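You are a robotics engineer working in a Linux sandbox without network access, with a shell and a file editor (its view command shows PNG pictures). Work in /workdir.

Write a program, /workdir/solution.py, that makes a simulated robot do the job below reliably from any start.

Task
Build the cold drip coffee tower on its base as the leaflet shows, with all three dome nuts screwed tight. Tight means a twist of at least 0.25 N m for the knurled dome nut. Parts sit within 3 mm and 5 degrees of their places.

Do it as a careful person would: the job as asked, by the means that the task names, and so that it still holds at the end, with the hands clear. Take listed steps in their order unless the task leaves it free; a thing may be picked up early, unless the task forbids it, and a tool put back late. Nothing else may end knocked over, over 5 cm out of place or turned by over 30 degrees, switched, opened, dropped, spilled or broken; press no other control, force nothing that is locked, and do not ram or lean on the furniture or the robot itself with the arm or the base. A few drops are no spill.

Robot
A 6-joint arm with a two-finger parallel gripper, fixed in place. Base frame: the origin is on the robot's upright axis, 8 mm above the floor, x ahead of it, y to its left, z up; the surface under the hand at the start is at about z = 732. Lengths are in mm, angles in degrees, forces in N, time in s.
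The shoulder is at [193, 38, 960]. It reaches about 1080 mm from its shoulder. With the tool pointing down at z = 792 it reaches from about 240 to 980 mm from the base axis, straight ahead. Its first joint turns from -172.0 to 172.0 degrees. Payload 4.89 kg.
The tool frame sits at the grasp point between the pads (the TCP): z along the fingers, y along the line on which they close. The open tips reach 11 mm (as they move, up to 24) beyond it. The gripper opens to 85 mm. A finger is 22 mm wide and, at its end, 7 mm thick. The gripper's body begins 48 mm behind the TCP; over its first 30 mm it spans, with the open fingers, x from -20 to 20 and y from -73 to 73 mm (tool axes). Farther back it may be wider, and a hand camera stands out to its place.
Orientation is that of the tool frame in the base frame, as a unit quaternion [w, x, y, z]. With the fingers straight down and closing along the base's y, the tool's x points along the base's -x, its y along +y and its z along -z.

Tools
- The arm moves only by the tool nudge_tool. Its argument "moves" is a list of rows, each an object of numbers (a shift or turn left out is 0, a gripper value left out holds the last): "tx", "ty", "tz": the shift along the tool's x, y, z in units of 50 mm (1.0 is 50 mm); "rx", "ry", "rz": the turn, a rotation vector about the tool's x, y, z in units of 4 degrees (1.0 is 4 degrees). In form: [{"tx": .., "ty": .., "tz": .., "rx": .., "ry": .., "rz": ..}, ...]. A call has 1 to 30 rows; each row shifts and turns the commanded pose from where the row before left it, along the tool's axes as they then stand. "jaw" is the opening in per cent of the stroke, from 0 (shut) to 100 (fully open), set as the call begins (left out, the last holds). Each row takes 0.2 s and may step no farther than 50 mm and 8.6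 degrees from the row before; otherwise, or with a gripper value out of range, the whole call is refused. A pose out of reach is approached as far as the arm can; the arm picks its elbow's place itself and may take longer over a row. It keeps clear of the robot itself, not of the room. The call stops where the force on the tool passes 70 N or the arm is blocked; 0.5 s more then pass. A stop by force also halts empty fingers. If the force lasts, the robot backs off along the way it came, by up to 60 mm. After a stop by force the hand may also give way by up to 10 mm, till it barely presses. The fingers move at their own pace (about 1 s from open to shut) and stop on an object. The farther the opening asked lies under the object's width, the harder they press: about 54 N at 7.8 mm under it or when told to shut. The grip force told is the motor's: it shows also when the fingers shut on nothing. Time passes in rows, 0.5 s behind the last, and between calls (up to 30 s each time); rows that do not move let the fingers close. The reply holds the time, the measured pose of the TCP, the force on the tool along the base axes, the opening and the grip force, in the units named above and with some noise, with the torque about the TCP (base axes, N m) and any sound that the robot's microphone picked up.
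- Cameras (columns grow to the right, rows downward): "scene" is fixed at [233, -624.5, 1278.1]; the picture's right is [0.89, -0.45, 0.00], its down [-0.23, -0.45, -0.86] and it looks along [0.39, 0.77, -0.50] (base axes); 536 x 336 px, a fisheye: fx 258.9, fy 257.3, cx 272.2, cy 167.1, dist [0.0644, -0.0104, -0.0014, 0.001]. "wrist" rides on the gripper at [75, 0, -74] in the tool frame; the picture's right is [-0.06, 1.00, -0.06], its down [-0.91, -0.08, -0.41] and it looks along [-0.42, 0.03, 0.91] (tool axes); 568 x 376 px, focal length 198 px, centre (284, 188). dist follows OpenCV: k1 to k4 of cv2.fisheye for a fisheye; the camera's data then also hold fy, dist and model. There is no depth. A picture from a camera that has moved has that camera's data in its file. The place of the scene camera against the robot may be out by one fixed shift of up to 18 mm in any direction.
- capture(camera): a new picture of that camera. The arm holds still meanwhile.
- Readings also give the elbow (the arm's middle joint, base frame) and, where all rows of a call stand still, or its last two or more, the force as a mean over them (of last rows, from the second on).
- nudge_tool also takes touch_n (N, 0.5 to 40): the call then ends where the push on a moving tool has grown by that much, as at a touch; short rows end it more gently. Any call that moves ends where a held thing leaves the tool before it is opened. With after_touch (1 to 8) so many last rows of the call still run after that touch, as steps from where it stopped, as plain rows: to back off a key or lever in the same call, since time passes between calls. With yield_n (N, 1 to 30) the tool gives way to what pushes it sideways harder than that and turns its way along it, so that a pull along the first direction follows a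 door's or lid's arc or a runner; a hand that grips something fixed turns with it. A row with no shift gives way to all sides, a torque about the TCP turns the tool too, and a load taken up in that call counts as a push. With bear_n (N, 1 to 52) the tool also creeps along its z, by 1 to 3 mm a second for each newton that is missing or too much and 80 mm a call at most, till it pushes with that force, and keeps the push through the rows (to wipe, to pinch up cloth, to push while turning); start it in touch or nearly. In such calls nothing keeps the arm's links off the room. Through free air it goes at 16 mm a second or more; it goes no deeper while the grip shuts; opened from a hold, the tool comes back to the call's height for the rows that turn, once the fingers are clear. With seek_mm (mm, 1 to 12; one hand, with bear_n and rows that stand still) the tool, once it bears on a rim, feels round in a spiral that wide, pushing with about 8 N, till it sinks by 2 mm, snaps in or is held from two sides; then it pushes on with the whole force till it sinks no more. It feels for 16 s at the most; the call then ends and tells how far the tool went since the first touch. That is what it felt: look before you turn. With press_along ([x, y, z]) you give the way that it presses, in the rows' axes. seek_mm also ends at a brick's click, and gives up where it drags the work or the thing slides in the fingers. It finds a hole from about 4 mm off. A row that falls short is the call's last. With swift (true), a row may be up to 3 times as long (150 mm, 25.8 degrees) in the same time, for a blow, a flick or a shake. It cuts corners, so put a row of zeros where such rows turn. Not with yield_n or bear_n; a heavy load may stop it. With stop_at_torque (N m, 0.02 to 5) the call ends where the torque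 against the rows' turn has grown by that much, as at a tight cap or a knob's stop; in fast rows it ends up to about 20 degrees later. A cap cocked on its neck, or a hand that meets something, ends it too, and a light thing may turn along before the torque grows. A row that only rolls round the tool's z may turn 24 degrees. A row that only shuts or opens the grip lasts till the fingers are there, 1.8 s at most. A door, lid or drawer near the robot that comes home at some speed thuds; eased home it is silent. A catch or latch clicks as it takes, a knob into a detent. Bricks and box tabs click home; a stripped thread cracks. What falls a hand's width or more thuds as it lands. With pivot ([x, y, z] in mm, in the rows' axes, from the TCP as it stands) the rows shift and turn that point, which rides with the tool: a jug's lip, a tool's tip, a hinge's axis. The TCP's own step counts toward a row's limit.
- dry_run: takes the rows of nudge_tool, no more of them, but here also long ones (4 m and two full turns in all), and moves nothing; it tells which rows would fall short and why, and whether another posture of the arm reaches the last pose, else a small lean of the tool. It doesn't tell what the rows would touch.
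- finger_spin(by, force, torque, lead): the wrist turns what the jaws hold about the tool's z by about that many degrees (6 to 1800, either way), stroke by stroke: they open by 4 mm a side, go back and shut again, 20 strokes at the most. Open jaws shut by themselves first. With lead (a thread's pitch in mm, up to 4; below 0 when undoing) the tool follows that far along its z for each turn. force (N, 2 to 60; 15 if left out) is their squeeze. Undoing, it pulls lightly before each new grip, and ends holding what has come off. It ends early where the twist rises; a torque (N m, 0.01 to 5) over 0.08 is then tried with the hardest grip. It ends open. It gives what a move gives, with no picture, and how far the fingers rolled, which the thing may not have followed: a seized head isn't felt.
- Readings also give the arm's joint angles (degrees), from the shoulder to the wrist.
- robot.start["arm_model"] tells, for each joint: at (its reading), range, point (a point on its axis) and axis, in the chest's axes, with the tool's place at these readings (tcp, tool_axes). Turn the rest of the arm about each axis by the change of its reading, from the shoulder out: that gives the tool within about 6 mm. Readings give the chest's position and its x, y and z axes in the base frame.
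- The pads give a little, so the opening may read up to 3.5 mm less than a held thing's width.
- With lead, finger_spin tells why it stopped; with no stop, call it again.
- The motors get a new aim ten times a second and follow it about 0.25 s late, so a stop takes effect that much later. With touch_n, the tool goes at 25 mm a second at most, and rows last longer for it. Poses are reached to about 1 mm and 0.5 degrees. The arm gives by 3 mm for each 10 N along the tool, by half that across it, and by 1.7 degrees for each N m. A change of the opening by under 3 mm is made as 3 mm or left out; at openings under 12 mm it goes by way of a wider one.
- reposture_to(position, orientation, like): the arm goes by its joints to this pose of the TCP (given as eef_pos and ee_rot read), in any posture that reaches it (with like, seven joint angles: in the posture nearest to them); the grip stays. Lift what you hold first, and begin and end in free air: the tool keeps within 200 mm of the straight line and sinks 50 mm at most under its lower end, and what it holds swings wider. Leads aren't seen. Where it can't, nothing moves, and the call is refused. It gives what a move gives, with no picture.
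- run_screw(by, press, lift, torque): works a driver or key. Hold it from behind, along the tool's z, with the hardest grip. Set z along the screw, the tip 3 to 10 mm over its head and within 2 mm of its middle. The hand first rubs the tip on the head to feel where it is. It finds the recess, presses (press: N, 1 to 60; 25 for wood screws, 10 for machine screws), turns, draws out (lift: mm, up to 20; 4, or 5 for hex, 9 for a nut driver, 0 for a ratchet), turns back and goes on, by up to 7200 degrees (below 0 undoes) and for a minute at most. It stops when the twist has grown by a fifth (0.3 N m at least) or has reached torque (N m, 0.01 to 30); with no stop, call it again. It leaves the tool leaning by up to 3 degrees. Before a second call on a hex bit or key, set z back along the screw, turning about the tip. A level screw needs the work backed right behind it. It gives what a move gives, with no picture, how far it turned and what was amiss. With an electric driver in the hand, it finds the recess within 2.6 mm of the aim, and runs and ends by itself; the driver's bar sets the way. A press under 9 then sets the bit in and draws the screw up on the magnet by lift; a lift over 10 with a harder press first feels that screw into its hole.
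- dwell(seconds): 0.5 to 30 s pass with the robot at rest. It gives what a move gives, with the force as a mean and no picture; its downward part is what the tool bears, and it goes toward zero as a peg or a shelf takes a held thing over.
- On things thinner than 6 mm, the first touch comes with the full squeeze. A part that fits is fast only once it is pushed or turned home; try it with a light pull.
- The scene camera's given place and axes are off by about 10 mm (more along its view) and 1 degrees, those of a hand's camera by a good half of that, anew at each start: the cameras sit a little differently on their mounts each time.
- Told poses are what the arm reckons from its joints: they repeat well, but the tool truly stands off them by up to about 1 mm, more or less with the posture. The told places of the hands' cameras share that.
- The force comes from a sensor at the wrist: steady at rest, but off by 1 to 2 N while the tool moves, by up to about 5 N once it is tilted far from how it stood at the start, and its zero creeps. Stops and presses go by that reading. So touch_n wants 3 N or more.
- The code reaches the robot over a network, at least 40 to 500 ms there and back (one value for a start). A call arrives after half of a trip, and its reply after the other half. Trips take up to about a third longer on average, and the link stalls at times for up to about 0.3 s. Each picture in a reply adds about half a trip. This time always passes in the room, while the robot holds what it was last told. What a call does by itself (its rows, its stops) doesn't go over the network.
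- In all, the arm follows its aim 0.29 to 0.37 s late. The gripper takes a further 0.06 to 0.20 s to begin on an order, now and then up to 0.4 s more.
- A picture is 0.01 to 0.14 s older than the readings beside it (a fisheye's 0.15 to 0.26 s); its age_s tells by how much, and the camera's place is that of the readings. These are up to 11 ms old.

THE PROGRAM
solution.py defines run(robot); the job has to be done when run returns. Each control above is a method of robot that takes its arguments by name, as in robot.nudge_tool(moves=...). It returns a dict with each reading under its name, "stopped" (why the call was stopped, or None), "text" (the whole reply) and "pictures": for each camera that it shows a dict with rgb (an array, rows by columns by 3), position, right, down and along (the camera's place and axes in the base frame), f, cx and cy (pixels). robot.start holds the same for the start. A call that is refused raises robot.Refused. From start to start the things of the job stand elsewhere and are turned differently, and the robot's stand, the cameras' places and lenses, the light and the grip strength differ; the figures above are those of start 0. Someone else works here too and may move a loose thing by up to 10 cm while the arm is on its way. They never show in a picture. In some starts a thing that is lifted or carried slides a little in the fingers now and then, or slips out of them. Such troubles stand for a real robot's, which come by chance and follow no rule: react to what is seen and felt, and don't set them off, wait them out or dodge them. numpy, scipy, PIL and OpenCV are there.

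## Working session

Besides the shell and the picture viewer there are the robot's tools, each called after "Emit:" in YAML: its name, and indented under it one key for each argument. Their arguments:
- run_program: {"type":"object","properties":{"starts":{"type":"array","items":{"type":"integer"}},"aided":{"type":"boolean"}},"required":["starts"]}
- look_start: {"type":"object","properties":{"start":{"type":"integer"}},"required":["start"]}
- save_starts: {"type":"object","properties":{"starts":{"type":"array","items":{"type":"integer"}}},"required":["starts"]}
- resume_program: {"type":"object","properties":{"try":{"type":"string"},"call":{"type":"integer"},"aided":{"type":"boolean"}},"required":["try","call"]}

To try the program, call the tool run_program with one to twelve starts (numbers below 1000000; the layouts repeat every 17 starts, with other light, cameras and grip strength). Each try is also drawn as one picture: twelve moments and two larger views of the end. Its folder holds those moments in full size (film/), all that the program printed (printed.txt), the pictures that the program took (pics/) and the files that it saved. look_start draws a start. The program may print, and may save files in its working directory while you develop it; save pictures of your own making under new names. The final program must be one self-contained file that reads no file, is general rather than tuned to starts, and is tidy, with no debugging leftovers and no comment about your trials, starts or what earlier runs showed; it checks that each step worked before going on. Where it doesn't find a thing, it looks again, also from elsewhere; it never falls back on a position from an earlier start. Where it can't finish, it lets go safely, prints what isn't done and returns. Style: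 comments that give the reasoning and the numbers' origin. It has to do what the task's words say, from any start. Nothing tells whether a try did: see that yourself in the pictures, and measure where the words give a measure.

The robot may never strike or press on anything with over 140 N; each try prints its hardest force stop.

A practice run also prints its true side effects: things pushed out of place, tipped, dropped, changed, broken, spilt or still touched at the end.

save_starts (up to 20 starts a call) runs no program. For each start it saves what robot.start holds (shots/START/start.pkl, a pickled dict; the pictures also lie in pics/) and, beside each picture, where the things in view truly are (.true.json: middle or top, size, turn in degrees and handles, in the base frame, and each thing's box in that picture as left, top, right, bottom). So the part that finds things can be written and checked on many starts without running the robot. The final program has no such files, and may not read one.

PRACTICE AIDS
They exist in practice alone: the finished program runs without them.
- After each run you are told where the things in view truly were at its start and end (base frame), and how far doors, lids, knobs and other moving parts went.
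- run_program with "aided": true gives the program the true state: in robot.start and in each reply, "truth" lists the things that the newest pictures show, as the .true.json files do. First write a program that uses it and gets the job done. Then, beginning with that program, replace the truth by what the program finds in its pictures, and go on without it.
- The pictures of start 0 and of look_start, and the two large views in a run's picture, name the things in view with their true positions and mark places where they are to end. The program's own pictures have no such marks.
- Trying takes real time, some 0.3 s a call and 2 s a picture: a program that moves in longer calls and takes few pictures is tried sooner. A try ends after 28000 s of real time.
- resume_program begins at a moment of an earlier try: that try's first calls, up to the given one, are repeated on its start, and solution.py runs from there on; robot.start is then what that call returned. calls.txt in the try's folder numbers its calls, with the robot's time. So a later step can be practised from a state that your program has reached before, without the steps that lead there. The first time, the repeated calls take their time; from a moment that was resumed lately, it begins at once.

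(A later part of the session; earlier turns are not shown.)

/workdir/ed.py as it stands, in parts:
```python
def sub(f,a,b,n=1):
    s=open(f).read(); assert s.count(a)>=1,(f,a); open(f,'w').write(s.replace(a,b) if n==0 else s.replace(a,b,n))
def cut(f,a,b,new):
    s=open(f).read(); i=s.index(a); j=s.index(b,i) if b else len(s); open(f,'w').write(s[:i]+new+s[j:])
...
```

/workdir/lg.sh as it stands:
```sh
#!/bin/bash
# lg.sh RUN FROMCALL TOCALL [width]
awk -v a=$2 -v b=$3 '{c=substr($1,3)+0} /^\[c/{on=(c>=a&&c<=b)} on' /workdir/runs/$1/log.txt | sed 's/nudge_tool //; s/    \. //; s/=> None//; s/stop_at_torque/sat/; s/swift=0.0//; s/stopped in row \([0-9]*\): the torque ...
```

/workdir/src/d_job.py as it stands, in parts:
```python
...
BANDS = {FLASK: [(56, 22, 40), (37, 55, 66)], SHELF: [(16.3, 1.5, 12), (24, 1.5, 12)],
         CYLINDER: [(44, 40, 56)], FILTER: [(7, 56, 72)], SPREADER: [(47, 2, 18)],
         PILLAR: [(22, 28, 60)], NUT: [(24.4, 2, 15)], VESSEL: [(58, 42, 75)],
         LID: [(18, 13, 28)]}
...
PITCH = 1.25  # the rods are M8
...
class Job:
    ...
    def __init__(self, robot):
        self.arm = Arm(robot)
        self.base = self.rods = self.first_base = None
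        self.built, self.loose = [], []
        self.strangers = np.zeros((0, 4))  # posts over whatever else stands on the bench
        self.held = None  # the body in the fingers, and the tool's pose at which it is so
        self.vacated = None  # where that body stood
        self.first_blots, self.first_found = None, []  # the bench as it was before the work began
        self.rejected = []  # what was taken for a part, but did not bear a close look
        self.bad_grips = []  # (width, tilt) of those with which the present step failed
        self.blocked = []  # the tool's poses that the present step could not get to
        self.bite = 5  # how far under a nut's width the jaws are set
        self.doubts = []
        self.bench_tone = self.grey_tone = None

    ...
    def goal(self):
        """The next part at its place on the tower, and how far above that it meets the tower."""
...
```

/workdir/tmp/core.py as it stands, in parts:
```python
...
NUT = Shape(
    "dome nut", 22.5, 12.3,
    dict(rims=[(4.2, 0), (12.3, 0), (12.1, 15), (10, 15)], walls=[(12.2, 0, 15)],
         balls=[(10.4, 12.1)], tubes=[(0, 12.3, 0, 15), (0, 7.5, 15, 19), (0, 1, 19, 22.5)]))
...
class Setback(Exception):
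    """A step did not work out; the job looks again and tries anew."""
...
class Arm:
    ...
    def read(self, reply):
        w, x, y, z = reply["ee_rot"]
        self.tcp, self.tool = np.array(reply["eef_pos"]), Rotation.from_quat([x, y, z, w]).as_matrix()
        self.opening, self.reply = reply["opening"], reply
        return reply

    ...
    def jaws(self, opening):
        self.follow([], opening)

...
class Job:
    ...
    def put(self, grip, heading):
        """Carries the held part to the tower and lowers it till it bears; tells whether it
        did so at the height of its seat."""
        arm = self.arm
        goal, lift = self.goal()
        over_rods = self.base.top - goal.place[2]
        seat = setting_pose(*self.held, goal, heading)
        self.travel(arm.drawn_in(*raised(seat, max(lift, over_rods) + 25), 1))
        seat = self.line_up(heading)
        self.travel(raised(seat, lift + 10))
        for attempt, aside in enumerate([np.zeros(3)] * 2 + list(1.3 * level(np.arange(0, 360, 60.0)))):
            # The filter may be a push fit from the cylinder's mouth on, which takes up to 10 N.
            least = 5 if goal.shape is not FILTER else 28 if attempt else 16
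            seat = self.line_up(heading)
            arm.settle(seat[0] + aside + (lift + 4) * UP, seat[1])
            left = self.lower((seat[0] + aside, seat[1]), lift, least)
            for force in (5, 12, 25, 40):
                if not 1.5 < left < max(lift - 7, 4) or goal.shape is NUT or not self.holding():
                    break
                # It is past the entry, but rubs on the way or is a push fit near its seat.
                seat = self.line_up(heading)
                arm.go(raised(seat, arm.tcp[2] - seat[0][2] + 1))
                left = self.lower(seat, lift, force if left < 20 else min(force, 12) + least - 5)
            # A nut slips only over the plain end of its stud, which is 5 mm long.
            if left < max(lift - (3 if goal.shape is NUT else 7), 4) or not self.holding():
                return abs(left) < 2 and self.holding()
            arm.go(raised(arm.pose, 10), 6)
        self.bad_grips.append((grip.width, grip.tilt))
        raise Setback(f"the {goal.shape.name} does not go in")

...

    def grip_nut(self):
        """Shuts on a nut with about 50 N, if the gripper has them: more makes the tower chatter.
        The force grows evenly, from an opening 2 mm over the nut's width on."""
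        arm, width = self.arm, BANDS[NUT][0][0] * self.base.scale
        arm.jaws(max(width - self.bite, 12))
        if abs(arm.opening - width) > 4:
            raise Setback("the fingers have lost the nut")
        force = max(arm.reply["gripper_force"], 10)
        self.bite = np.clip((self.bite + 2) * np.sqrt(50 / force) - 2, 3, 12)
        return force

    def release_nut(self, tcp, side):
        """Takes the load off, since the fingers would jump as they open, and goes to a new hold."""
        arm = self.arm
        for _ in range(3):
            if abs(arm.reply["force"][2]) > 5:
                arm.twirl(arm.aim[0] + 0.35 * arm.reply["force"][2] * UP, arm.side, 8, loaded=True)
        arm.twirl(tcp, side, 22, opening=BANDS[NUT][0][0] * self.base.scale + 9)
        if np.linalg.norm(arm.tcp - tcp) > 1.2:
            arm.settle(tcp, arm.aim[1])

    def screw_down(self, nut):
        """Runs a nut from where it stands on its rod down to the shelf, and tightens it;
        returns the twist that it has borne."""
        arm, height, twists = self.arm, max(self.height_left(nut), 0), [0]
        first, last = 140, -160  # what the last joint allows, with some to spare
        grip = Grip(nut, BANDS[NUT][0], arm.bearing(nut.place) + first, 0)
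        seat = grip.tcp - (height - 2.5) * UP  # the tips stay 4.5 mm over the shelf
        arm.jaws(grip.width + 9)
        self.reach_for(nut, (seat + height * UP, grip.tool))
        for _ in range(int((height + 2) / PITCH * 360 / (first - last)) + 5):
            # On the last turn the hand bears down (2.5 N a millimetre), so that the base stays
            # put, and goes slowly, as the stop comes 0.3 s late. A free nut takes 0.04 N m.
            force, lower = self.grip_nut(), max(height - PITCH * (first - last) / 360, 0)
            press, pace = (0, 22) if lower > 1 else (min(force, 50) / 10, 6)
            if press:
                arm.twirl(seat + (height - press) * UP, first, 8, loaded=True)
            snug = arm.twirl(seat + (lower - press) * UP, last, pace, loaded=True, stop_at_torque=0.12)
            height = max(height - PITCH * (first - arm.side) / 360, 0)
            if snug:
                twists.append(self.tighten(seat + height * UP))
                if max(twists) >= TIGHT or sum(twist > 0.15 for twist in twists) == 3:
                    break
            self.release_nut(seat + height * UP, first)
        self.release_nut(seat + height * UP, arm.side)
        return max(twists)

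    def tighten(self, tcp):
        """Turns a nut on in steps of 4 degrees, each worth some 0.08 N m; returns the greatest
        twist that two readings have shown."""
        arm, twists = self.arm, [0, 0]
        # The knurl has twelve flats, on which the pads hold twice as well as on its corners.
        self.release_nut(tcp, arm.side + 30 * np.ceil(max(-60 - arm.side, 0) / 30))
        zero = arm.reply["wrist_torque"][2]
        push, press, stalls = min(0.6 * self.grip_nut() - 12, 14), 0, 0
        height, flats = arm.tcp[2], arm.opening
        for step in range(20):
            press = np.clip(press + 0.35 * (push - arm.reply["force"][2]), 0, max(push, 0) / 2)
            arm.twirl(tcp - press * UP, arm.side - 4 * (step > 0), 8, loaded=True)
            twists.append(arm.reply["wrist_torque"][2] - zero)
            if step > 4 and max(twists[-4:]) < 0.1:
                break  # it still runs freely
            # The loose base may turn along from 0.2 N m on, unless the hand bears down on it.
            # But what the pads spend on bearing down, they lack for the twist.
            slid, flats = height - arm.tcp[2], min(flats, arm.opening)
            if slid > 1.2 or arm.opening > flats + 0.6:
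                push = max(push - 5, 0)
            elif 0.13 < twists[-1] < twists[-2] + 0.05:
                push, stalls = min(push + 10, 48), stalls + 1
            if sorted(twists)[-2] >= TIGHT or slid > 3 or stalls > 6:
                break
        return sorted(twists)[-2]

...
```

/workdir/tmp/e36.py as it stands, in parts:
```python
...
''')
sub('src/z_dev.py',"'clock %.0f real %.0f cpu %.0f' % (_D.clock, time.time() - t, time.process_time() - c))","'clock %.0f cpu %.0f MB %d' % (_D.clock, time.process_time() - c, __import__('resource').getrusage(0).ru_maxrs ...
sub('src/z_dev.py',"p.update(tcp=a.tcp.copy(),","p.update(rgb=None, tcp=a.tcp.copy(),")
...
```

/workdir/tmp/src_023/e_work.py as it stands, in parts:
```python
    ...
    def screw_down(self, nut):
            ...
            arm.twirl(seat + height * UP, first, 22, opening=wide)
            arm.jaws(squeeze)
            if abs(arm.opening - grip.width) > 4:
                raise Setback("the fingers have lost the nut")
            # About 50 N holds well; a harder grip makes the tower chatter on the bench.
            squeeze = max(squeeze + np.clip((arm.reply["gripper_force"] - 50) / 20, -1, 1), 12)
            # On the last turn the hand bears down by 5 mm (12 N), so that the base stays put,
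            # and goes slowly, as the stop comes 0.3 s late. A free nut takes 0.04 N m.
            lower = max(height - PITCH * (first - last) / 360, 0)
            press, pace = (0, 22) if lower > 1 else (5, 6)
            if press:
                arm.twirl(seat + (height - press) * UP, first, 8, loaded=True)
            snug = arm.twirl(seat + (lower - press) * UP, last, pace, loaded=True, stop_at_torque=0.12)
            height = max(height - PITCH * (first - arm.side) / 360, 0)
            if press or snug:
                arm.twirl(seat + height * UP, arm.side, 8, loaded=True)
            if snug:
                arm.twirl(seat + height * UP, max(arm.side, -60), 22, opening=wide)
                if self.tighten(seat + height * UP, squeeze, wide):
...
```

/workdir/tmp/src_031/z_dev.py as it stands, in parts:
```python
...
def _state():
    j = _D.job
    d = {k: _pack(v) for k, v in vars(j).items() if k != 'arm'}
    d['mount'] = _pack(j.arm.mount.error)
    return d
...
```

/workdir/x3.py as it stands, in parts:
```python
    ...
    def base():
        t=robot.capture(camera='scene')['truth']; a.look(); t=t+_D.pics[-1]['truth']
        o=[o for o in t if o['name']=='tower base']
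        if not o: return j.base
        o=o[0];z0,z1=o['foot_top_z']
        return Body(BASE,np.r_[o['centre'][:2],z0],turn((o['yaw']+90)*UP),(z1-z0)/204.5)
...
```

```bash
cd /workdir && cat src/b_vision.py; cat traces.py
```

```text
# --------------------------------------------------------------------------
# The hand's outline. The fingers are four-bar links, 57 mm long from a pivot
# 12.7 mm off the middle and 80 mm behind the TCP, which gives the data sheet's
# tips: 11 mm beyond the TCP when open, 24 mm when shut.
# --------------------------------------------------------------------------

CAMERA = np.array([75.0, 0.0, -74.0])


def tip_reach(opening):
    return 11 + 0.96 * (np.sqrt(57.15 ** 2 - (opening / 2 - 5.1) ** 2) - 43.2)


def hand_bars(opening):
    """The hand as bars in the tool frame: (end, end, half thickness, half width in x)."""
    tip, half = tip_reach(opening), opening / 2
    joint = (half + 7.6, tip - 47.5)
    elbow = (joint[0] + 17.5, joint[1] - 7)
    crank = (np.interp(opening, [0, 21, 51, 85], [58, 61, 64, 64]), -67 - 0.27 * opening)
    sides = [((half + 3.5, tip), (half + 3.5, tip - 38), 3.5, 11),
             ((half + 9, tip - 6), (half + 9, tip - 44), 4.5, 8),
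             ((joint[0], joint[1] + 6), (12.7, -85), 6, 19.5),
             (joint, (elbow[0] + 4, elbow[1]), 6, 13.5),
             (elbow, (crank[0], crank[1] - 6), 6, 13.5),
             ((12, -50), (12, -110), 14, 20), ((32, -70), (32, -110), 12, 20)]
    return [(np.array([0, side * a[0], a[1]]), np.array([0, side * b[0], b[1]]), thick, wide)
            for side in (-1, 1) for a, b, thick, wide in sides]


def bar_points(a, b, thick, wide, spacing):
    """Points on a bar's faces."""
    across = unit(np.cross(b - a, [1.0, 0, 0]))
    spans = (np.linalg.norm(b - a), 2 * thick, 2 * wide)
    grid = np.stack(np.meshgrid(*[np.linspace(-1, 1, 2 + int(s / spacing)) for s in spans]), -1)
    grid = grid[np.abs(grid).max(-1) == 1]
    return (a + b) / 2 + grid @ np.array([(b - a) / 2, thick * across, [wide, 0, 0]])


@functools.cache
def hand_points(opening):
    """The whole hand, with the camera on +x, the box on -x and the wrist behind."""
    blocks = [((88, 0, -88), (88, 0, -125), 18, 22), ((52, 0, -108), (52, 0, -135), 10, 15),
              ((-46, 0, -88), (-46, 0, -128), 18, 11)]
    bars = hand_bars(opening) + [(np.array(a, float), np.array(b, float), t, w)
                                 for a, b, t, w in blocks]
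    wrist = [39 * level(np.arange(0, 360, 10.0)) - z * UP for z in range(108, 200, 15)]
    return np.vstack([bar_points(*bar, 6) for bar in bars] + wrist)


# --------------------------------------------------------------------------
# Pictures
# --------------------------------------------------------------------------

def packed(values):
    """Values up to 128 in 16 bits, which halves the memory that a picture takes."""
    return np.clip(np.round(256 * values), -32767, 32767).astype(np.int16)


def unpacked(values):
    return values * np.float32(1 / 256)


class Mount:
    """How the wrist camera truly sits: a shift and a turn in its told axes."""

    def __init__(self):
        self.error = np.zeros(6)
        self.known = False


class View:
    """One wrist picture with the tool's pose and opening at that moment."""

    def __init__(self, picture, mount, tcp, tool, opening):
        self.rgb, self.f, self.mount = picture["rgb"], picture["f"], mount
        self.tcp, self.tool, self.opening = tcp, tool, opening
        # cx, cy count from the picture's corner; pixel indices from its first pixel's middle.
        self.centre = np.array([picture["cx"], picture["cy"]]) - 0.5
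        axes = np.array([picture[k] for k in ("right", "down", "along")], float).T
        self.told_axes = Rotation.from_matrix(axes).as_matrix()
        self.told_eye = np.array(picture["position"], float)
        # Colour slopes relative to the local brightness, in units of the picture's own
        # grain, so that neither the light nor the camera's noise sets a threshold.
        smooth = cv2.GaussianBlur(self.rgb.astype(np.float32), (0, 0), 0.6)
        light = np.sqrt(cv2.GaussianBlur(smooth.mean(2), (0, 0), 4) + 15)[..., None]
        dx, dy = cv2.Scharr(smooth, -1, 1, 0) / light, cv2.Scharr(smooth, -1, 0, 1) / light
        grain = np.median(np.sqrt((dx ** 2 + dy ** 2).sum(2)))
        self.dx, self.dy = packed(dx / grain), packed(dy / grain)
        self.apply_mount()

    def apply_mount(self):
        self.eye = self.told_eye + self.told_axes @ self.mount.error[:3]
        self.axes = self.told_axes @ turn(self.mount.error[3:])
        self.level = None
        covered = np.zeros(self.rgb.shape[:2], np.uint8)
        for bar in hand_bars(self.opening):
            corners = self.pixels(self.tcp + bar_points(*bar, 1e3) @ self.tool.T)
            cv2.fillConvexPoly(covered, cv2.convexHull(corners.round().astype(np.int32)), 1)
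        margin = 7 if self.mount.known else 31
        self.free = cv2.dilate(covered, np.ones((margin, margin), np.uint8)) == 0
        self.free[:3] = self.free[-3:] = self.free[:, :3] = self.free[:, -3:] = False

    def pixels(self, points):
        local = (points - self.eye) @ self.axes
        return self.centre + self.f * local[..., :2] / np.maximum(local[..., 2:], 5.0)

    def shows(self, pixels):
        """Whether pixels lie in the picture and off the fingers."""
        at = np.clip(pixels.round(), 0, np.array(self.free.shape[::-1]) - 1).astype(int)
        return self.free[at[..., 1], at[..., 0]]

    def slopes(self, pixels, normals):
        """Strength of the colour slope across and along lines, for rows of pixels."""
        at = pixels.astype(np.float32)
        dx, dy = (unpacked(cv2.remap(d, at, None, cv2.INTER_LINEAR)) for d in (self.dx, self.dy))
        nx, ny = normals[..., :1].astype(np.float32), normals[..., 1:].astype(np.float32)
        across, along = dx * nx + dy * ny, dx * ny - dy * nx
        return (np.sqrt(np.einsum("...i,...i", across, across)),
                np.sqrt(np.einsum("...i,...i", along, along)))

    def level_edges(self):
        """Per pixel: the edge there, taken as level, by the cosine and sine of twice its
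        bearing (times its worth), and whether the pixel shows the room at all."""
        if self.level is None:
            dx, dy = unpacked(self.dx), unpacked(self.dy)
            xx, yy, xy = (dx * dx).sum(2), (dy * dy).sum(2), (dx * dy).sum(2)
            angle, power = 0.5 * np.arctan2(2 * xy, xx - yy), np.hypot(2 * xy, xx - yy)
            v, u = np.indices(angle.shape)
            nx, ny = np.cos(angle), np.sin(angle)
            nz = -(nx * (u - self.centre[0]) + ny * (v - self.centre[1])) / self.f
            normal = np.dstack([nx, ny, nz]) @ self.axes.T
            twice = 2 * np.arctan2(normal[..., 1], normal[..., 0])
            worth = power / (power + 5) * self.free
            self.level = packed(np.dstack([worth * np.cos(twice), worth * np.sin(twice), self.free]))
        return unpacked(self.level)

    def edges_of(self, body, others=()):
        """The body's visible edge points, and their normals in the picture."""
        points, tangents = body.shape.outline(body.inward(self.eye))
        points, tangents = body.outward(points), tangents @ body.axes.T
        pixels = self.pixels(points)
        seen = self.shows(pixels)
        for other in others:
            seen &= ~hidden(other.inward(points), other.inward(self.eye), other.shape.bulk)
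        run = unit(self.pixels(points + 0.1 * tangents) - pixels)
        return points[seen], (run[:, ::-1] * [1, -1])[seen], seen.mean()


def edge_worth(across, along):
    """0 to 1: how surely there is an edge in the expected direction. It saturates early,
    so that the faint rims of glass count nearly as much as those of dark wood."""
    clean = np.maximum(across - 1.5 * along, 0) ** 2
    return clean / (clean + 3.0)


def match(body, views, shifts=np.zeros((1, 3)), others=()):
    """Share of the body's edges that the views show, for each shift of the body."""
    total, count = np.zeros(len(shifts)), 0.0
    for view in views:
        points, normals, share = view.edges_of(body, others)
        if len(points) < 25:
            continue
        step = 1 + len(points) // max(60000 // len(shifts), 90)
        points, normals = points[::step], normals[::step]
        weight = share / np.sum((view.eye - body.middle) ** 2)
        worth = edge_worth(*view.slopes(view.pixels(points + shifts[:, None]), normals))
        total += weight * worth.mean(1)
        count += weight
    return total / count if count else total


def slide(body, views, span, step, others=(), ways=np.eye(3)[:2]):
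    """The body at its best match on a grid of shifts in a plane, and that match."""
    ticks = np.arange(-span, span + step / 2, step)
    shifts = np.stack(np.meshgrid(ticks, ticks), -1).reshape(-1, 2) @ ways
    scores = match(body, views, shifts, others)
    return body.moved(shifts[scores.argmax()]), scores.max()


def fit(body, views, doubt, others=(), frame=np.eye(3), about=None, widths=(2, 1.5, 1, 1)):
    """Draws the body's edges onto the nearest edges of the views.

    doubt holds how far off the body may be: three shifts and three turns (about
    a point, in the axes of frame) and the scale; a zero pins that freedom.
    widths are the search widths in pixels, round by round.
    """
    doubt = np.array(doubt, float)
    free = np.flatnonzero(doubt)
    change = np.zeros(7)

    def changed(x):
        return body.moved(frame @ x[:3], frame @ x[3:6], x[6], about)

    for width in widths:
        now = changed(change)
        nudged = [changed(change + 1e-3 * np.eye(7)[k]) for k in free]
        offsets = np.arange(-2 * width - 0.5, 2 * width + 0.6, 0.5)
        rates, gaps, worths = [], [], []
        for view in views:
            points, normals, _ = view.edges_of(now, others)
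            if len(points) < 10:
                continue
            pixels, rows = view.pixels(points), np.arange(len(points))
            across, along = view.slopes(pixels[:, None] + offsets[:, None] * normals[:, None],
                                        normals[:, None])
            across = cv2.GaussianBlur(across, (3, 1), 0)
            before, here, after = across[:, :-2], across[:, 1:-1], across[:, 2:]
            worth = edge_worth(here, along[:, 1:-1]) * ((here >= before) & (here > after))
            best = (worth * np.exp(-0.5 * (offsets[1:-1] / width) ** 2)).argmax(1)
            a, b, c = before[rows, best], here[rows, best], after[rows, best]
            gaps.append(offsets[1:-1][best] + 0.25 * (c - a) / np.maximum(2 * b - a - c, 1e-6))
            worths.append(worth[rows, best])
            local = now.inward(points)
            rates.append(np.stack([((view.pixels(n.outward(local)) - pixels) * normals).sum(1)
                                   for n in nudged], 1) / 1e-3)
        if not gaps:
            break
        rate, gap, worth = np.vstack(rates), np.concatenate(gaps), np.concatenate(worths)
        step = np.zeros(len(free))
        for _ in range(6):
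            weight = worth / (1 + ((gap - rate @ step) / (0.4 * width)) ** 2)
            step = np.linalg.solve(rate.T @ (rate * weight[:, None]) + np.diag(doubt[free] ** -2),
                                   rate.T @ (weight * gap) - change[free] / doubt[free] ** 2)
        change[free] += step
    return changed(change)


def feature_tracks(views):
    """Spots that show in three views or more: (view, track, direction in the camera)."""
    sift = cv2.SIFT_create(contrastThreshold=0.015, enable_precise_upscale=True)
    spots = []
    for view in views:
        keys, looks = sift.detectAndCompute(cv2.cvtColor(view.rgb, cv2.COLOR_RGB2GRAY),
                                            view.free.astype(np.uint8))
        small = [i for i, key in enumerate(keys) if key.size < 8]  # large blobs have no sharp place
        flat = (np.array([keys[i].pt for i in small]).reshape(-1, 2) - view.centre) / view.f
        spots.append((np.c_[flat, np.ones(len(flat))], looks[small] if small else None))
    parent = {}

    def root(spot):
        while parent.setdefault(spot, spot) != spot:
            spot = parent[spot]
        return spot

    for i, j in itertools.combinations(range(len(views)), 2):
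        if min(len(spots[i][0]), len(spots[j][0])) < 8:
            continue
        pairs = [a for a, b in cv2.BFMatcher().knnMatch(spots[i][1], spots[j][1], 2)
                 if a.distance < 0.7 * b.distance]
        for pair in pairs if len(pairs) >= 8 else ():
            a, b = spots[i][0][pair.queryIdx], spots[j][0][pair.trainIdx]
            normal = unit(np.cross(views[i].axes @ a, views[j].axes @ b))
            # Rays to one spot miss each other by no more than twice the mount's error.
            if abs(normal @ (views[j].eye - views[i].eye)) < (2 if views[i].mount.known else 22):
                parent[root((i, *a))] = root((j, *b))
    tracks = {}
    for spot in list(parent):
        tracks.setdefault(root(spot), []).append(spot)
    sound = [t for t in tracks.values() if 3 <= len(t) == len({spot[0] for spot in t})]
    rows = np.array([(k, *spot) for k, track in enumerate(sound) for spot in track]).reshape(-1, 5)
    return rows[:, 1].astype(int), rows[:, 0].astype(int), rows[:, 2:]


def room_spots(views, calibrate=False):
    """The well-seen spots in the room. To calibrate, the mount's error is adjusted till the
    rays to each spot meet; that needs views with large turns and tilts between them."""
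    mount = views[0].mount
    seen_in, track, direction = feature_tracks(views)
    if len(track) < 60:
        return np.zeros((0, 3))
    told_axes = np.array([v.told_axes for v in views])[seen_in]
    told_eyes = np.array([v.told_eye for v in views])[seen_in]

    def triangulate(error):
        axes, eyes = told_axes @ turn(error[3:]), told_eyes + told_axes @ error[:3]
        rays = unit(np.einsum("nij,nj->ni", axes, direction))
        weight = np.ones(len(rays))
        for _ in range(2):
            off_ray = (np.eye(3) - rays[:, :, None] * rays[:, None]) * weight[:, None, None]
            a, b = np.zeros((track.max() + 1, 3, 3)), np.zeros((track.max() + 1, 3, 1))
            np.add.at(a, track, off_ray)
            np.add.at(b, track, off_ray @ eyes[..., None])
            spots = np.linalg.solve(a + 1e-12 * np.eye(3), b)[track, :, 0]
            local = np.einsum("nji,nj->ni", axes, spots - eyes)
            weight = (300 / np.maximum(np.linalg.norm(local, axis=1), 50)) ** 2
        return spots, views[0].f * (local[:, :2] / np.maximum(local[:, 2:], 20) - direction[:, :2])

    good = np.ones(len(track), bool)
    for limit in (3, 1.5, 1) if mount.known else (9, 3, 1.5):
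        if calibrate:
            mount.error = least_squares(lambda e: triangulate(e)[1][good].ravel(), mount.error,
                                        loss="cauchy", f_scale=limit / 3, max_nfev=12).x
        spots, misses = triangulate(mount.error)
        worst = np.zeros(track.max() + 1)
        np.maximum.at(worst, track, np.linalg.norm(misses, axis=1))
        good = worst[track] < limit
        if good.sum() < 30:
            return np.zeros((0, 3))
    mount.known = True
    for view in views:
        view.apply_mount()
    return np.unique(spots[good & (np.bincount(track)[track] > 3)], axis=0)


class Chart:
    """A level grid over the bench, on which the edges of all views are laid together."""

    def __init__(self, views, centre, span, step):
        self.views, self.step = views, step
        self.corner = np.array(centre[:2]) - span
        self.size = int(2 * span / step) + 1
        self.fields = {}

    def laid(self, view, image, z, how=cv2.INTER_LINEAR):
        lens = np.array([[view.f, 0, view.centre[0]], [0, view.f, view.centre[1]], [0, 0, 1]])
        grid = np.c_[self.step * np.eye(3)[:, :2], np.r_[self.corner, z] - view.eye]
        return cv2.warpPerspective(image, lens @ view.axes.T @ grid, (self.size, self.size),
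                                   flags=how | cv2.WARP_INVERSE_MAP)

    def field(self, z):
        """Edges at one height, as the cosine and sine of twice their direction. Edges that
        truly lie at this height add up over the views; all others blur out."""
        if z not in self.fields:
            total = np.zeros((3, self.size, self.size), np.float32)
            ticks = np.arange(self.size, dtype=np.float32) * self.step
            for view in self.views:
                x, y, h = (np.r_[self.corner, z] - view.eye).astype(np.float32)
                nearness = h * h / ((ticks + x) ** 2 + (ticks[:, None] + y) ** 2 + h * h) ** 2
                total += self.laid(view, view.level_edges(), z).transpose(2, 0, 1) * nearness
            self.fields[z] = packed(total[:2] / (total[2] + 0.1 * total[2].max()))
        return unpacked(self.fields[z])

    def rings(self, rims):
        """For each grid point, how well level circles (x, y, r, z) about it show."""
        score, length = 0, 0
        for z in np.unique(rims[:, 3]):
            here = rims[rims[:, 3] == z]
            half = int((np.hypot(here[:, 0], here[:, 1]) + here[:, 2]).max() / self.step) + 3
            gy, gx = np.mgrid[-half:half + 1, -half:half + 1] * self.step
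            kernel = 0
            for x, y, r, _ in here:
                out = gx - x + 1j * (gy - y)
                band = np.exp(-((np.abs(out) - r) / self.step) ** 2)
                kernel, length = kernel + band * np.exp(2j * np.angle(out)), length + band.sum()
            for part, plane in zip((kernel.real, kernel.imag), self.field(z)):
                score = score + cv2.filter2D(plane, -1, part.astype(np.float32),
                                             borderType=cv2.BORDER_CONSTANT)
        return score / length

    def contrast(self, z):
        """For each grid point, its log colour in most views against that of the bench round it."""
        layers = np.sort([self.laid(v, v.rgb * v.free[..., None], z, cv2.INTER_NEAREST) for v in self.views], 0)
        middle = (len(layers) - 1 + (layers == 0).sum(0)) // 2  # of those that show the point
        photo = np.take_along_axis(layers, middle[None], 0)[0]
        bare = cv2.medianBlur(photo, 2 * int(70 / self.step) + 1)  # wider than any solid part
        contrast = np.log((photo + np.float32(8)) / (bare + np.float32(8))) * (photo > 0) * (bare > 0)
        return self.blurred(contrast, 4)

    def blots(self, z):
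        """That contrast as one number: under 0.1 for wood grain, about 0.5 for glass, else 1."""
        return np.minimum(np.linalg.norm(self.contrast(z), axis=2) / 0.3, 1)

    def haze(self, z):
        """About 0.5 where the wood looks greyer (by 0.13 or more, behind glass), but not much
        darker or lighter, over a patch some 55 mm wide."""
        red, green, blue = self.contrast(z).transpose(2, 0, 1)
        grey, solid = np.clip((blue - red) / 0.12, 0, 1), np.float32(abs(green) > 0.35)
        return self.blurred(grey, 12) - self.blurred(grey, 30) - 2 * self.blurred(solid, 20)

    def blurred(self, values, width):
        return cv2.GaussianBlur(values, (0, 0), width / self.step)

    def clear_of(self, bodies, margin):
        """Which grid points lie off these bodies."""
        clear = np.ones((self.size, self.size), np.uint8)
        for x, y, radius, _ in np.vstack([body.posts() for body in bodies]):
            cv2.circle(clear, self.index((x, y))[::-1], int((radius + margin) / self.step), 0, -1)
        return clear

    def index(self, spot):
        column, row = np.clip((spot[:2] - self.corner) / self.step, 0, self.size - 1)
        return round(row), round(column)

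    def peaks(self, score, count, spacing):
        window = np.ones((2 * int(spacing / self.step) + 1,) * 2, np.uint8)
        at = np.argwhere((score == cv2.dilate(score, window)) & (score > 0))
        at = at[np.argsort(-score[tuple(at.T)])[:count]]
        return self.corner + self.step * at[:, ::-1]
_trace('survey', lambda j, a, r: '\n  base ' + _show(j.base) + ' k%.3f mount %s' % (j.base.scale, j.arm.mount.error))
_trace('find_parts', lambda j, a, r: ''.join('\n  ' + _show(b) for b in j.loose), False)
_trace('plan', args=False)
_trace('locate', args=False)
_trace('take', lambda j, a, r: _show(a[1]), False)
_trace('check_hold', lambda j, a, r: _show(j.in_hand()) + ' m%.2f' % match(j.in_hand(), [a[0]])[0] + ' intool %s' % ((j.in_hand().place - j.arm.tcp) @ j.arm.tool).round(1), False)
_trace('recheck_base', lambda j, a, r: _show(j.base) + ' m%.2f' % match(j.base, a[0], others=j.built + ([j.in_hand()] if j.held else []))[0], False)
_trace('lower', args=False)
_trace('on_tower', lambda j, a, r: ' rel %s off %s' % (j.base.inward(r.place), r.place - j.goal()[0].place) if r else '', False)
for _n in ('put', 'add_part', 'set_down', 'back_off', 'tighten', 'plan_tow', 'screw_down', 'tow', 'identify', 'seek_lost', 'forget_gone'): _trace(_n, args=False)
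for _n in ('make_way', 'set_aside'): _trace(_n)
_ps = plainly_seen
def plainly_seen(body, score, on_tower=False):
    _log('seen?', _show(body), 'm%.2f' % score); return _ps(body, score, on_tower)
```

```bash
cd /workdir && cat t40.py && python3 t40.py 2>&1 | tail -40; ls runs | tail -15
```

```text
import glob,re,sys,numpy as np
rows=[]
for d in sorted(sum([glob.glob('runs/'+p+'*') for p in sys.argv[1:]],[])):
    try: L=open(d+'/log.txt').read().split('\n')
    except: continue
    T={int(l.split()[0]):float(l.split()[1]) for l in open(d+'/calls.txt') if l[0].isdigit()}
    P=[]
    for l in L:
        m=re.match(r'\[c(\d+) .*?nudge_tool (.*?) -> \[(.*?)\] F \[(.*?)\] T \[(.*?)\] o (\S+) (\S+)',l)
        if m: P.append((int(m[1]),m[2],*[np.array(eval(m[k])) for k in(3,4,5)],float(m[6]),float(m[7]),'stopped' in l))
    for a,b,c in zip(P,P[1:],P[2:]):
        if 'stop_at' in b[1] and 'swift=1' in b[1] and not b[7] and b[0] in T:
            rows.append((b[6],np.hypot(*(b[2]-a[2])[:2]),b[2][2]-a[2][2],T[b[0]]-T[a[0]],b[4][2],d[5:],b[0]))
R=np.array([r[:5] for r in rows])
for lo,hi in((0,32),(32,40),(40,46),(46,52),(52,58),(58,100)):
    s=R[(R[:,0]>=lo)&(R[:,0]<hi)]
    if len(s): print(lo,hi,len(s),'lateral',np.percentile(s[:,1],[50,90,99,100]).round(1),'dz',np.percentile(s[:,2],[50,90,99,100]).round(1),'dur',np.percentile(s[:,3],[50,90,99,100]).round(1))
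for r in sorted(rows,key=lambda r:-r[3])[:22]: print('%.0f lat %.1f dz %.1f dur %.1f T %.2f %s %d'%r)
Traceback (most recent call last):
  File "/workdir/t40.py", line 16, in <module>
    s=R[(R[:,0]>=lo)&(R[:,0]<hi)]
         ~^^^^^
IndexError: too many indices for array: array is 1-dimensional, but 2 were indexed
031_start51
031_start52
031_start53
032_start37
032_start49
032_start52
032_start54
032_start55
032_start56
032_start57
032_start58
032_start59
032_start60
032_start61
032_start62
```

```bash
cd /workdir && python3 t40.py 029 031 032 2>&1 | tail -40; grep -n "lost the nut" runs/032_start54/log.txt runs/031_start44/log.txt | head
```

```text
0 32 64 lateral [0.4 0.6 0.9 1. ] dz [-1.  -0.8 -0.7 -0.6] dur [4.  4.9 5.5 6.1]
32 40 99 lateral [0.3 0.7 1.2 1.4] dz [-1.  -0.9 -0.7 -0.4] dur [3.9 4.8 5.4 6.7]
40 46 156 lateral [0.3 0.6 1.1 1.6] dz [-1.1 -0.9 -0.7 -0.6] dur [4.1 5.  5.5 7. ]
46 52 188 lateral [0.3 0.7 2.  3.9] dz [-1.  -0.8 -0.4  1.1] dur [4.1 5.  5.8 6.6]
52 58 61 lateral [0.3 0.6 2.7 3.6] dz [-1.  -0.8  0.2  1.5] dur [4.  4.9 5.3 5.6]
58 100 47 lateral [0.4 0.9 2.4 3.2] dz [-1.  -0.9 -0.4 -0.1] dur [3.9 4.9 5.9 6. ]
44 lat 0.5 dz -0.7 dur 7.0 T -0.01 032_start52 361
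35 lat 0.3 dz -0.8 dur 6.7 T 0.02 029_start43 396
48 lat 0.4 dz -1.2 dur 6.6 T 0.01 032_start56 452
30 lat 0.1 dz -0.8 dur 6.1 T -0.02 032_start37 331
61 lat 0.2 dz -0.9 dur 6.0 T 0.00 031_start50 738
52 lat 3.1 dz 1.1 dur 5.9 T -0.01 031_start44 490
49 lat 0.2 dz -0.9 dur 5.8 T 0.00 032_start61 397
50 lat 0.1 dz -1.1 dur 5.7 T -0.02 031_start46 467
60 lat 0.3 dz -0.8 dur 5.7 T -0.02 031_start39 376
43 lat 0.3 dz -0.8 dur 5.7 T -0.02 032_start49 669
55 lat 3.6 dz 1.5 dur 5.6 T 0.01 032_start54 377
50 lat 0.4 dz -1.2 dur 5.5 T -0.02 032_start55 421
49 lat 0.2 dz -1.1 dur 5.5 T -0.01 032_start60 496
39 lat 0.1 dz -1.1 dur 5.4 T -0.05 032_start59 403
35 lat 0.1 dz -0.9 dur 5.4 T 0.04 029_start43 456
50 lat 0.3 dz -1.3 dur 5.4 T 0.01 032_start55 483
49 lat 0.1 dz -1.2 dur 5.4 T 0.03 032_start60 502
43 lat 0.6 dz -1.1 dur 5.3 T -0.04 032_start49 678
47 lat 0.3 dz -1.0 dur 5.3 T -0.03 029_start39 383
45 lat 0.1 dz -1.0 dur 5.3 T -0.03 031_start39 443
59 lat 0.4 dz -1.3 dur 5.3 T -0.03 031_start46 408
52 lat 0.2 dz -1.2 dur 5.3 T -0.04 029_start39 325
runs/032_start54/log.txt:521:[c379 p122 t700] !! screw_down Setback: the fingers have lost the nut
runs/032_start54/log.txt:522:[c379 p122 t700] !! add_part Setback: the fingers have lost the nut
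runs/031_start44/log.txt:629:[c493 p131 t1070] !! screw_down Setback: the fingers have lost the nut
runs/031_start44/log.txt:630:[c493 p131 t1070] !! add_part Setback: the fingers have lost the nut
```

```bash
cd /workdir && ./lg.sh runs/032_start54 364 380 230; echo; ./lg.sh runs/031_start44 480 494 230
```

```text
awk: fatal: cannot open file `/workdir/runs/runs/032_start54/log.txt' for reading: No such file or directory
awk: fatal: cannot open file `/workdir/runs/runs/031_start44/log.txt' for reading: No such file or directory
```

```bash
cd /workdir && ./lg.sh 032_start54 364 380 230; echo; ./lg.sh 031_start44 480 494 230
```

```text
[c364 p122 t645] moves=2 jaw=20.75 -> [808.7 -414.2 959.5] F [-0.2 -0.4 0.3] T [0.04 -0.01 0.01] o 24.4 58.6 
[c365 p122 t649] moves=15 swift=1.0 sat=0.12 -> [807.9 -415.3 958.5] F [-2.1 -4.2 -0.6] T [0.1 0.13 0.04] o 24.4 59.7 
[c366 p122 t653] moves=16 swift=1.0 jaw=38.67 -> [808.6 -413.7 959.6] F [0.0 -0.8 0.0] T [0.14 0.0 0.01] o 33.1 0.1 
[c367 p122 t655] moves=2 jaw=21.49 -> [808.2 -413.9 959.7] F [-3.5 -0.8 0.0] T [0.1 0.02 0.02] o 24.4 47.7 
[c368 p122 t659] moves=15 swift=1.0 sat=0.12 -> [807.4 -415.6 958.7] F [-3.1 -2.6 1.3] T [0.09 0.07 0.03] o 24.4 47.8 
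[c369 p122 t664] moves=16 swift=1.0 jaw=38.67 -> [808.8 -413.5 957.6] F [0.0 -0.2 0.1] T [0.04 0.0 0.02] o 33.1 0.0 
[c370 p122 t666] moves=2 jaw=21.28 -> [808.4 -414.0 957.5] F [-3.7 -0.8 0.4] T [0.06 -0.02 0.0] o 23.5 36.6 
[c371 p122 t670] moves=15 swift=1.0 sat=0.12 -> [808.4 -415.4 957.1] F [-1.5 -4.0 0.2] T [0.14 0.06 0.04] o 23.2 36.1 
[c372 p122 t674] moves=16 swift=1.0 jaw=38.67 -> [808.5 -414.2 958.1] F [-0.2 -0.4 0.0] T [0.07 -0.05 0.02] o 32.8 0.0 
[c373 p122 t676] moves=2 jaw=19.73 -> [809.0 -414.0 958.3] F [0.0 -0.5 -0.2] T [0.11 -0.03 0.0] o 24.4 59.9 
[c374 p122 t680] moves=15 swift=1.0 sat=0.12 -> [807.6 -416.9 958.2] F [-0.9 -7.0 2.4] T [-0.1 -0.06 0.03] o 24.4 60.0 
[c375 p122 t686] moves=16 swift=1.0 jaw=38.67 -> [808.9 -413.5 956.8] F [0.2 -0.4 -0.5] T [0.07 0.03 0.02] o 33.1 0.1 
[c376 p122 t688] moves=2 jaw=20.65 -> [808.4 -413.7 956.9] F [0.1 -0.6 -0.3] T [0.08 0.04 0.02] o 24.4 59.8 
[c377 p122 t694] moves=15 swift=1.0 sat=0.12 -> [807.6 -417.2 958.4] F [-1.5 -7.4 4.5] T [-0.04 0.0 0.01] o 23.5 55.3 
[c378 p122 t699] moves=16 swift=1.0 jaw=38.67 -> [809.0 -413.7 955.3] F [0.5 -0.9 -0.2] T [0.13 0.06 0.03] o 32.5 0.0 
[c379 p122 t700] moves=2 jaw=21.49 -> [809.0 -413.7 955.3] F [0.4 -0.6 -0.3] T [0.11 0.06 0.03] o 18.3 0.0 
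[c379 p122 t700] !! screw_down Setback: the fingers have lost the nut
[c379 p122 t700] !! add_part Setback: the fingers have lost the nut
[c380 p122 t702] moves=8 -> [808.5 -414.3 1014.7] F [0.2 0.1 -0.3] T [0.01 0.0 0.01] o 18.3 0.1 
[c380 p122 t702] back_off 

[c480 p131 t1025] moves=2 jaw=15.83 -> [794.7 54.7 955.8] F [1.0 -0.7 1.2] T [-0.01 0.2 0.02] o 24.1 54.4 
[c481 p131 t1028] moves=15 swift=1.0 sat=0.12 -> [794.8 56.6 955.0] F [1.5 4.7 2.8] T [-0.21 0.23 0.02] o 24.1 53.9 
[c482 p131 t1033] moves=16 swift=1.0 jaw=37.94 -> [795.0 54.6 954.4] F [1.5 1.1 0.6] T [-0.15 0.21 0.01] o 32.4 0.2 
[c483 p131 t1034] moves=2 jaw=16.41 -> [795.3 55.0 954.5] F [2.6 3.1 1.1] T [-0.15 0.11 0.02] o 23.0 48.7 
[c484 p131 t1038] moves=15 swift=1.0 sat=0.12 -> [794.7 56.0 954.0] F [-0.8 4.3 2.8] T [0.05 0.22 0.0] o 23.0 48.2 
[c485 p131 t1043] moves=16 swift=1.0 jaw=37.94 -> [794.8 54.4 953.4] F [0.8 -0.2 1.0] T [0.02 0.1 0.01] o 32.0 0.0 
[c486 p131 t1045] moves=2 jaw=16.23 -> [794.6 54.1 953.5] F [0.5 -1.7 1.1] T [-0.02 0.22 0.01] o 23.8 48.5 
[c487 p131 t1049] moves=15 swift=1.0 sat=0.12 -> [794.1 58.0 953.5] F [-0.6 7.7 4.5] T [0.12 0.5 0.01] o 23.8 48.0 
[c488 p131 t1054] moves=16 swift=1.0 jaw=37.94 -> [794.8 54.9 952.0] F [1.6 0.0 1.6] T [0.01 0.21 0.02] o 32.4 0.0 
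[c489 p131 t1056] moves=2 jaw=16.02 -> [794.7 54.6 952.1] F [0.7 -1.9 1.5] T [0.01 0.21 0.01] o 23.8 51.8 
[c490 p131 t1062] moves=15 swift=1.0 sat=0.12 -> [793.5 57.5 953.2] F [-4.7 5.5 5.6] T [0.43 0.55 -0.01] o 23.0 51.5 
[c491 p131 t1063] moves=2 -> [793.7 57.3 953.3] F [-2.3 5.9 2.5] T [0.42 0.62 -0.02] o 23.0 50.9 
[c492 p131 t1068] moves=16 swift=1.0 jaw=37.94 -> [795.4 54.5 952.2] F [1.9 -0.4 0.8] T [0.07 0.26 0.02] o 32.0 0.0 
[c493 p131 t1070] moves=2 jaw=16.26 -> [795.4 54.6 952.2] F [2.0 -0.2 0.5] T [0.03 0.28 0.01] o 14.0 0.1 
[c493 p131 t1070] !! screw_down Setback: the fingers have lost the nut
[c493 p131 t1070] !! add_part Setback: the fingers have lost the nut
[c494 p131 t1072] moves=8 -> [794.3 54.6 1012.7] F [2.0 -0.2 0.9] T [0.03 0.28 0.0] o 14.0 0.0 
[c494 p131 t1072] back_off 
```

```bash
cd /workdir && cat t34.py; python3 t34.py 029 031 032 2>&1 | grep -i nut | head -20; cat ed.py
```

```text
import glob,re,pickle,sys,collections
N='flask shelf cyl filter spreader pillar pillar pillar shelf2 nut nut nut vessel lid'.split()
res=collections.defaultdict(list)
for d in sorted(sum([glob.glob('runs/'+p+'*') for p in sys.argv[1:]],[])):
    try: L=open(d+'/log.txt').read().split('\n')
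    except: continue
    on=None
    for l in L:
        if 'MARK put' in l: on=int(l.split()[-1]); out=[]; call=l.split()[0]
        if on is None: continue
        if 'touch_n' in l:
            m=re.search(r'touch_n=(\S+) .*?-> \[(.*?)\] F \[(.*?)\]',l)
            out.append('%s%s'%(m[3].split(',')[2].strip(),'T' if 'stopped' in l else ''))
        if '] lower' in l: out.append('L'+l.split('=>')[1].strip())
        if '] put' in l or '!! put' in l:
            res[N[on]].append((d[5:]+call,out,'!!' in l)); on=None
for k,v in res.items():
    print('==',k,len(v))
    simple=[o for _,o,e in v if sum(x[0]=='L' for x in o)==1 and not e]
    print('  F before last:',sorted([float(o[-3].rstrip('T')) for o in simple if len(o)>2])[-8:],' L:',sorted(float(o[-1][1:]) for o in simple)[:2],sorted(float(o[-1][1:]) for o in simple)[-5:])
    for d,o,e in v:
        if sum(x[0]=='L' for x in o)>1: print('  ',d,'FAIL' if e else '',' '.join(x for x in o if x[0]=='L')[:150])
== nut 97
def sub(f,a,b,n=1):
    s=open(f).read(); assert s.count(a)>=1,(f,a); open(f,'w').write(s.replace(a,b) if n==0 else s.replace(a,b,n))
def cut(f,a,b,new):
    s=open(f).read(); i=s.index(a); j=s.index(b,i) if b else len(s); open(f,'w').write(s[:i]+new+s[j:])
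A,B,C,D,E='src/a_shapes.py','src/b_vision.py','src/c_arm.py','src/d_job.py','src/e_work.py'
```

```bash
cd /workdir && python3 t34.py 029 031 032 2>&1 | sed -n '/== nut/,/== vessel/p'; cat > t41.py <<'E'
import glob,re,sys,numpy as np
out=[]
for d in sorted(sum([glob.glob('runs/'+p+'*') for p in sys.argv[1:]],[])):
    try: S=open(d+'/log.txt').read()
    except: continue
    m=re.search(r' k(\d\.\d+) mount',S)
    if not m: continue
    lift=13.8*float(m[1]); on=None
    for l in S.split('\n'):
        if 'MARK put' in l: on=int(l.split()[-1])
        if on in (9,10,11) and '] lower' in l: out.append((round(float(l.split('=>')[1])-lift,1),d[5:],l.split()[0]))
        if '] put' in l or '!! put' in l: on=None
out.sort()
print([o[0] for o in out]); print([o for o in out if o[0]>-4])
E
python3 t41.py 02 03
```

```text
== nut 97
  F before last: [1.4, 1.4, 1.6, 2.0, 2.3, 2.7, 2.9, 3.5]  L: [6.28, 6.32] [10.08, 10.14, 10.17, 10.34, 10.42]
   029_start41[c446  L13.71 L6.89
   032_start49[c537 FAIL L15.70 L15.60 L15.80 L15.70 L15.70 L15.61 L15.80 L15.71
   032_start52[c406 FAIL L10.36 L10.37 L13.66 L14.95 L14.64 L11.94 L10.50 L13.88
   032_start54[c663  L12.24 L7.05
   032_start62[c456  L15.02 L8.17
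== vessel 31
[-14.0, -8.6, -7.8, -7.8, -7.5, -7.2, -7.1, -7.1, -7.0, -7.0, -7.0, -6.9, -6.9, -6.8, -6.7, -6.7, -6.7, -6.7, -6.7, -6.6, -6.6, -6.6, -6.6, -6.5, -6.5, -6.5, -6.5, -6.5, -6.5, -6.5, -6.5, -6.4, -6.4, -6.4, -6.4, -6.4, -6.4, -6.3, -6.3, -6.3, -6.3, -6.3, -6.3, -6.3, -6.3, -6.3, -6.2, -6.2, -6.2, -6.2, -6.2, -6.2, -6.2, -6.2, -6.2, -6.1, -6.1, -6.1, -6.1, -6.0, -6.0, -6.0, -6.0, -6.0, -6.0, -5.9, -5.9, -5.9, -5.9, -5.8, -5.8, -5.8, -5.8, -5.8, -5.8, -5.8, -5.8, -5.8, -5.8, -5.7, -5.7, -5.7, -5.7, -5.7, -5.6, -5.6, -5.6, -5.6, -5.5, -5.5, -5.5, -5.5, -5.5, -5.5, -5.5, -5.5, -5.4, -5.4, -5.4, -5.4, -5.4, -5.4, -5.3, -5.2, -5.2, -5.2, -5.1, -5.1, -5.1, -5.1, -5.1, -5.1, -5.0, -5.0, -4.9, -4.9, -4.9, -4.9, -4.8, -4.8, -4.8, -4.7, -4.7, -4.7, -4.7, -4.7, -4.6, -4.6, -4.6, -4.6, -4.5, -4.5, -4.5, -4.4, -4.4, -4.4, -4.4, -4.3, -4.3, -4.3, -4.2, -4.2, -4.2, -4.2, -4.1, -4.0, -3.9, -3.9, -3.7, -3.6, -3.5, -3.3, -3.1, -3.0, -2.9, -2.8, -1.4, -1.3, -0.4, -0.3, -0.0, 0.3, 0.6, 0.7, 0.7, 0.8, 0.8, 0.8, 0.8, 0.9, 0.9, 0.9, 0.9, 1.3, 1.6]
[(-3.9, '023_start33', '[c768'), (-3.9, '029_start33', '[c316'), (-3.7, '032_start54', '[c351'), (-3.6, '032_start52', '[c645'), (-3.5, '031_start50', '[c635'), (-3.3, '032_start52', '[c344'), (-3.1, '032_start52', '[c516'), (-3.0, '032_start52', '[c413'), (-2.9, '032_start52', '[c418'), (-2.8, '032_start52', '[c446'), (-1.4, '032_start52', '[c440'), (-1.3, '032_start54', '[c670'), (-0.4, '028_start20', '[c440'), (-0.3, '028_start28', '[c465'), (-0.0, '023_start24', '[c328'), (0.3, '032_start52', '[c422'), (0.6, '032_start52', '[c451'), (0.7, '032_start49', '[c550'), (0.7, '032_start49', '[c578'), (0.8, '032_start49', '[c546'), (0.8, '032_start49', '[c564'), (0.8, '032_start49', '[c571'), (0.8, '032_start49', '[c589'), (0.9, '029_start41',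 '[c452'), (0.9, '032_start49', '[c557'), (0.9, '032_start49', '[c585'), (0.9, '032_start62', '[c464'), (1.3, '032_start52', '[c433'), (1.6, '032_start52', '[c426')]
```

```bash
cd /workdir && cp -r src tmp/src_032b && python3 - <<'E'
from ed import *
cut(E,'    def grip_nut(self):','    def release_nut','''    def grip_nut(self, wanted):
        """Shuts on a nut with about that force, if the gripper has it; returns the force. That
        grows evenly from an opening 2 mm over the nut's width on, at a rate that each grip tells."""
        arm, width = self.arm, BANDS[NUT][0][0] * self.base.scale
        squeeze = np.clip(wanted / self.grip_rate, 4.2, 14)
        arm.jaws(max(width + 2 - squeeze, 12))
        if abs(arm.opening - width) > 4 or arm.reply["gripper_force"] < 5:
            raise Setback("the fingers have lost the nut")
        self.grip_rate = np.sqrt(self.grip_rate * arm.reply["gripper_force"] / squeeze)
        return arm.reply["gripper_force"]

''')
sub(E,'''            force, lower = self.grip_nut(), max(height - PITCH * (first - last) / 360, 0)
''','''            lower = max(height - PITCH * (first - last) / 360, 0)
            force = self.grip_nut(34 if lower > 1 else 48)  # harder grips make the tower chatter
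''')
sub(E,'self.grip_nut() - 12','self.grip_nut(50) - 12')
sub(E,'lift - (3 if goal.shape is NUT else 7)','lift - (2.2 if goal.shape is NUT else 7)')
sub(D,"        self.bite = 5  # how far under a nut's width the jaws are set\n","        self.grip_rate = 5.5  # N for each mm of squeeze; the data sheet's, till it is measured\n")
sub('src/z_dev.py',"if k != 'arm'}","if k not in ('arm', 'first_blots')}")
E
grep -n "bite" src/*.py off.py; grep -h "recheck_base" runs/03[12]*/log.txt | grep -o "=> [A-Za-z]* .*m[0-9.]*$" | awk '{print $2, $NF}' | sort | uniq -c | sort -k2,2 -k3,3 | head -40; ./lg.sh 032_start54 745 760 250
```

```text
      2 False m0.00
      1 False m0.47
      1 True m0.41
      1 True m0.43
      1 True m0.45
      5 True m0.46
      4 True m0.47
      5 True m0.48
      5 True m0.49
      8 True m0.50
     15 True m0.51
     17 True m0.52
     27 True m0.53
     24 True m0.54
     25 True m0.55
     28 True m0.56
     35 True m0.57
     39 True m0.58
     32 True m0.59
     33 True m0.60
     43 True m0.61
     37 True m0.62
     36 True m0.63
     48 True m0.64
     44 True m0.65
     37 True m0.66
     56 True m0.67
     38 True m0.68
     50 True m0.69
     51 True m0.70
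     54 True m0.71
     42 True m0.72
     36 True m0.73
     37 True m0.74
     29 True m0.75
     26 True m0.76
     23 True m0.77
     23 True m0.78
     19 True m0.79
     15 True m0.80
[c745 p225 t1488] check_hold water vessel@[ 820.88 -352.46 933.95] lean0.2 err[-0.1 0.5 1. ] tilt0 m0.42 intool [ 0. 0.9 61.2]
[c745 p225 t1488] recheck_base => True base@[ 819.6 -351.87 738.11] lean0.0 yaw60.38 err[0.6 1.1 1.1] tilt0 m0.62
[c746 p225 t1490] moves=3 -> [819.2 -352.7 988.3] F [1.0 -0.1 -2.1] T [0.03 0.12 0.04] o 56.8 59.6 
[c747 p225 t1491] moves=3 -> [819.3 -352.7 988.6] F [0.7 -0.1 -2.0] T [0.04 0.07 0.04] o 56.8 59.4 
[c748 p225 t1493] moves=9 touch_n=5.0 -> [819.3 -352.8 980.3] F [-0.2 -0.3 -1.9] T [0.07 0.08 0.04] o 56.8 59.5 
[c749 p225 t1495] moves=3 touch_n=5.0 -> [819.2 -352.0 975.0] F [0.7 -0.6 -2.1] T [0.11 0.07 0.04] o 56.8 59.3 
[c750 p225 t1497] moves=10 touch_n=5.0 -> [819.4 -352.0 972.2] F [0.3 0.0 -2.1] T [0.01 0.0 0.04] o 56.8 60.0 TOUCH 7
[c750 p225 t1497] lower => 0.78 
[c750 p225 t1497] put => True 
[c751 p225 t1498] moves=2 jaw=77.32 -> [819.4 -352.0 972.3] F [0.2 0.0 -0.3] T [0.01 0.0 0.04] o 66.1 0.1 
[c752 p225 t1500] moves=6 -> [819.3 -352.1 1011.8] F [0.2 0.2 -0.3] T [-0.02 -0.01 0.02] o 66.1 0.2 
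[c753 p225 t1503] moves=13 -> [819.3 -352.1 1039.7] F [0.4 -0.2 -0.1] T [0.04 0.03 0.03] o 66.1 0.0 
[c755 p226 t1506] moves=13 -> [819.1 -351.8 1039.5] F [0.4 0.0 -0.1] T [0.02 0.02 0.03] o 66.1 0.1 
[c756 p227 t1506] recheck_base => False base@[ 819.6 -351.87 738.11] lean0.0 yaw60.38 err[0.6 1.1 1.1] tilt0 m0.47
[c756 p227 t1506] !! on_tower Setback: the base is no longer where it was
[c756 p227 t1506] !! add_part Setback: the base is no longer where it was
[c757 p227 t1510] moves=8 -> [811.4 -348.5 1099.2] F [0.1 0.0 -0.8] T [0.01 -0.01 0.04] o 66.1 0.0 
[c757 p227 t1510] back_off 
[c758 p227 t1516] moves=23 -> [333.5 -416.0 1040.1] F [0.7 -0.3 -0.1] T [0.06 0.07 0.03] o 66.1 0.1 
[c760 p228 t1518] moves=10 -> [439.2 -326.0 1040.5] F [0.3 -0.4 -0.1] T [0.07 0.01 0.03] o 66.1 0.1 
```

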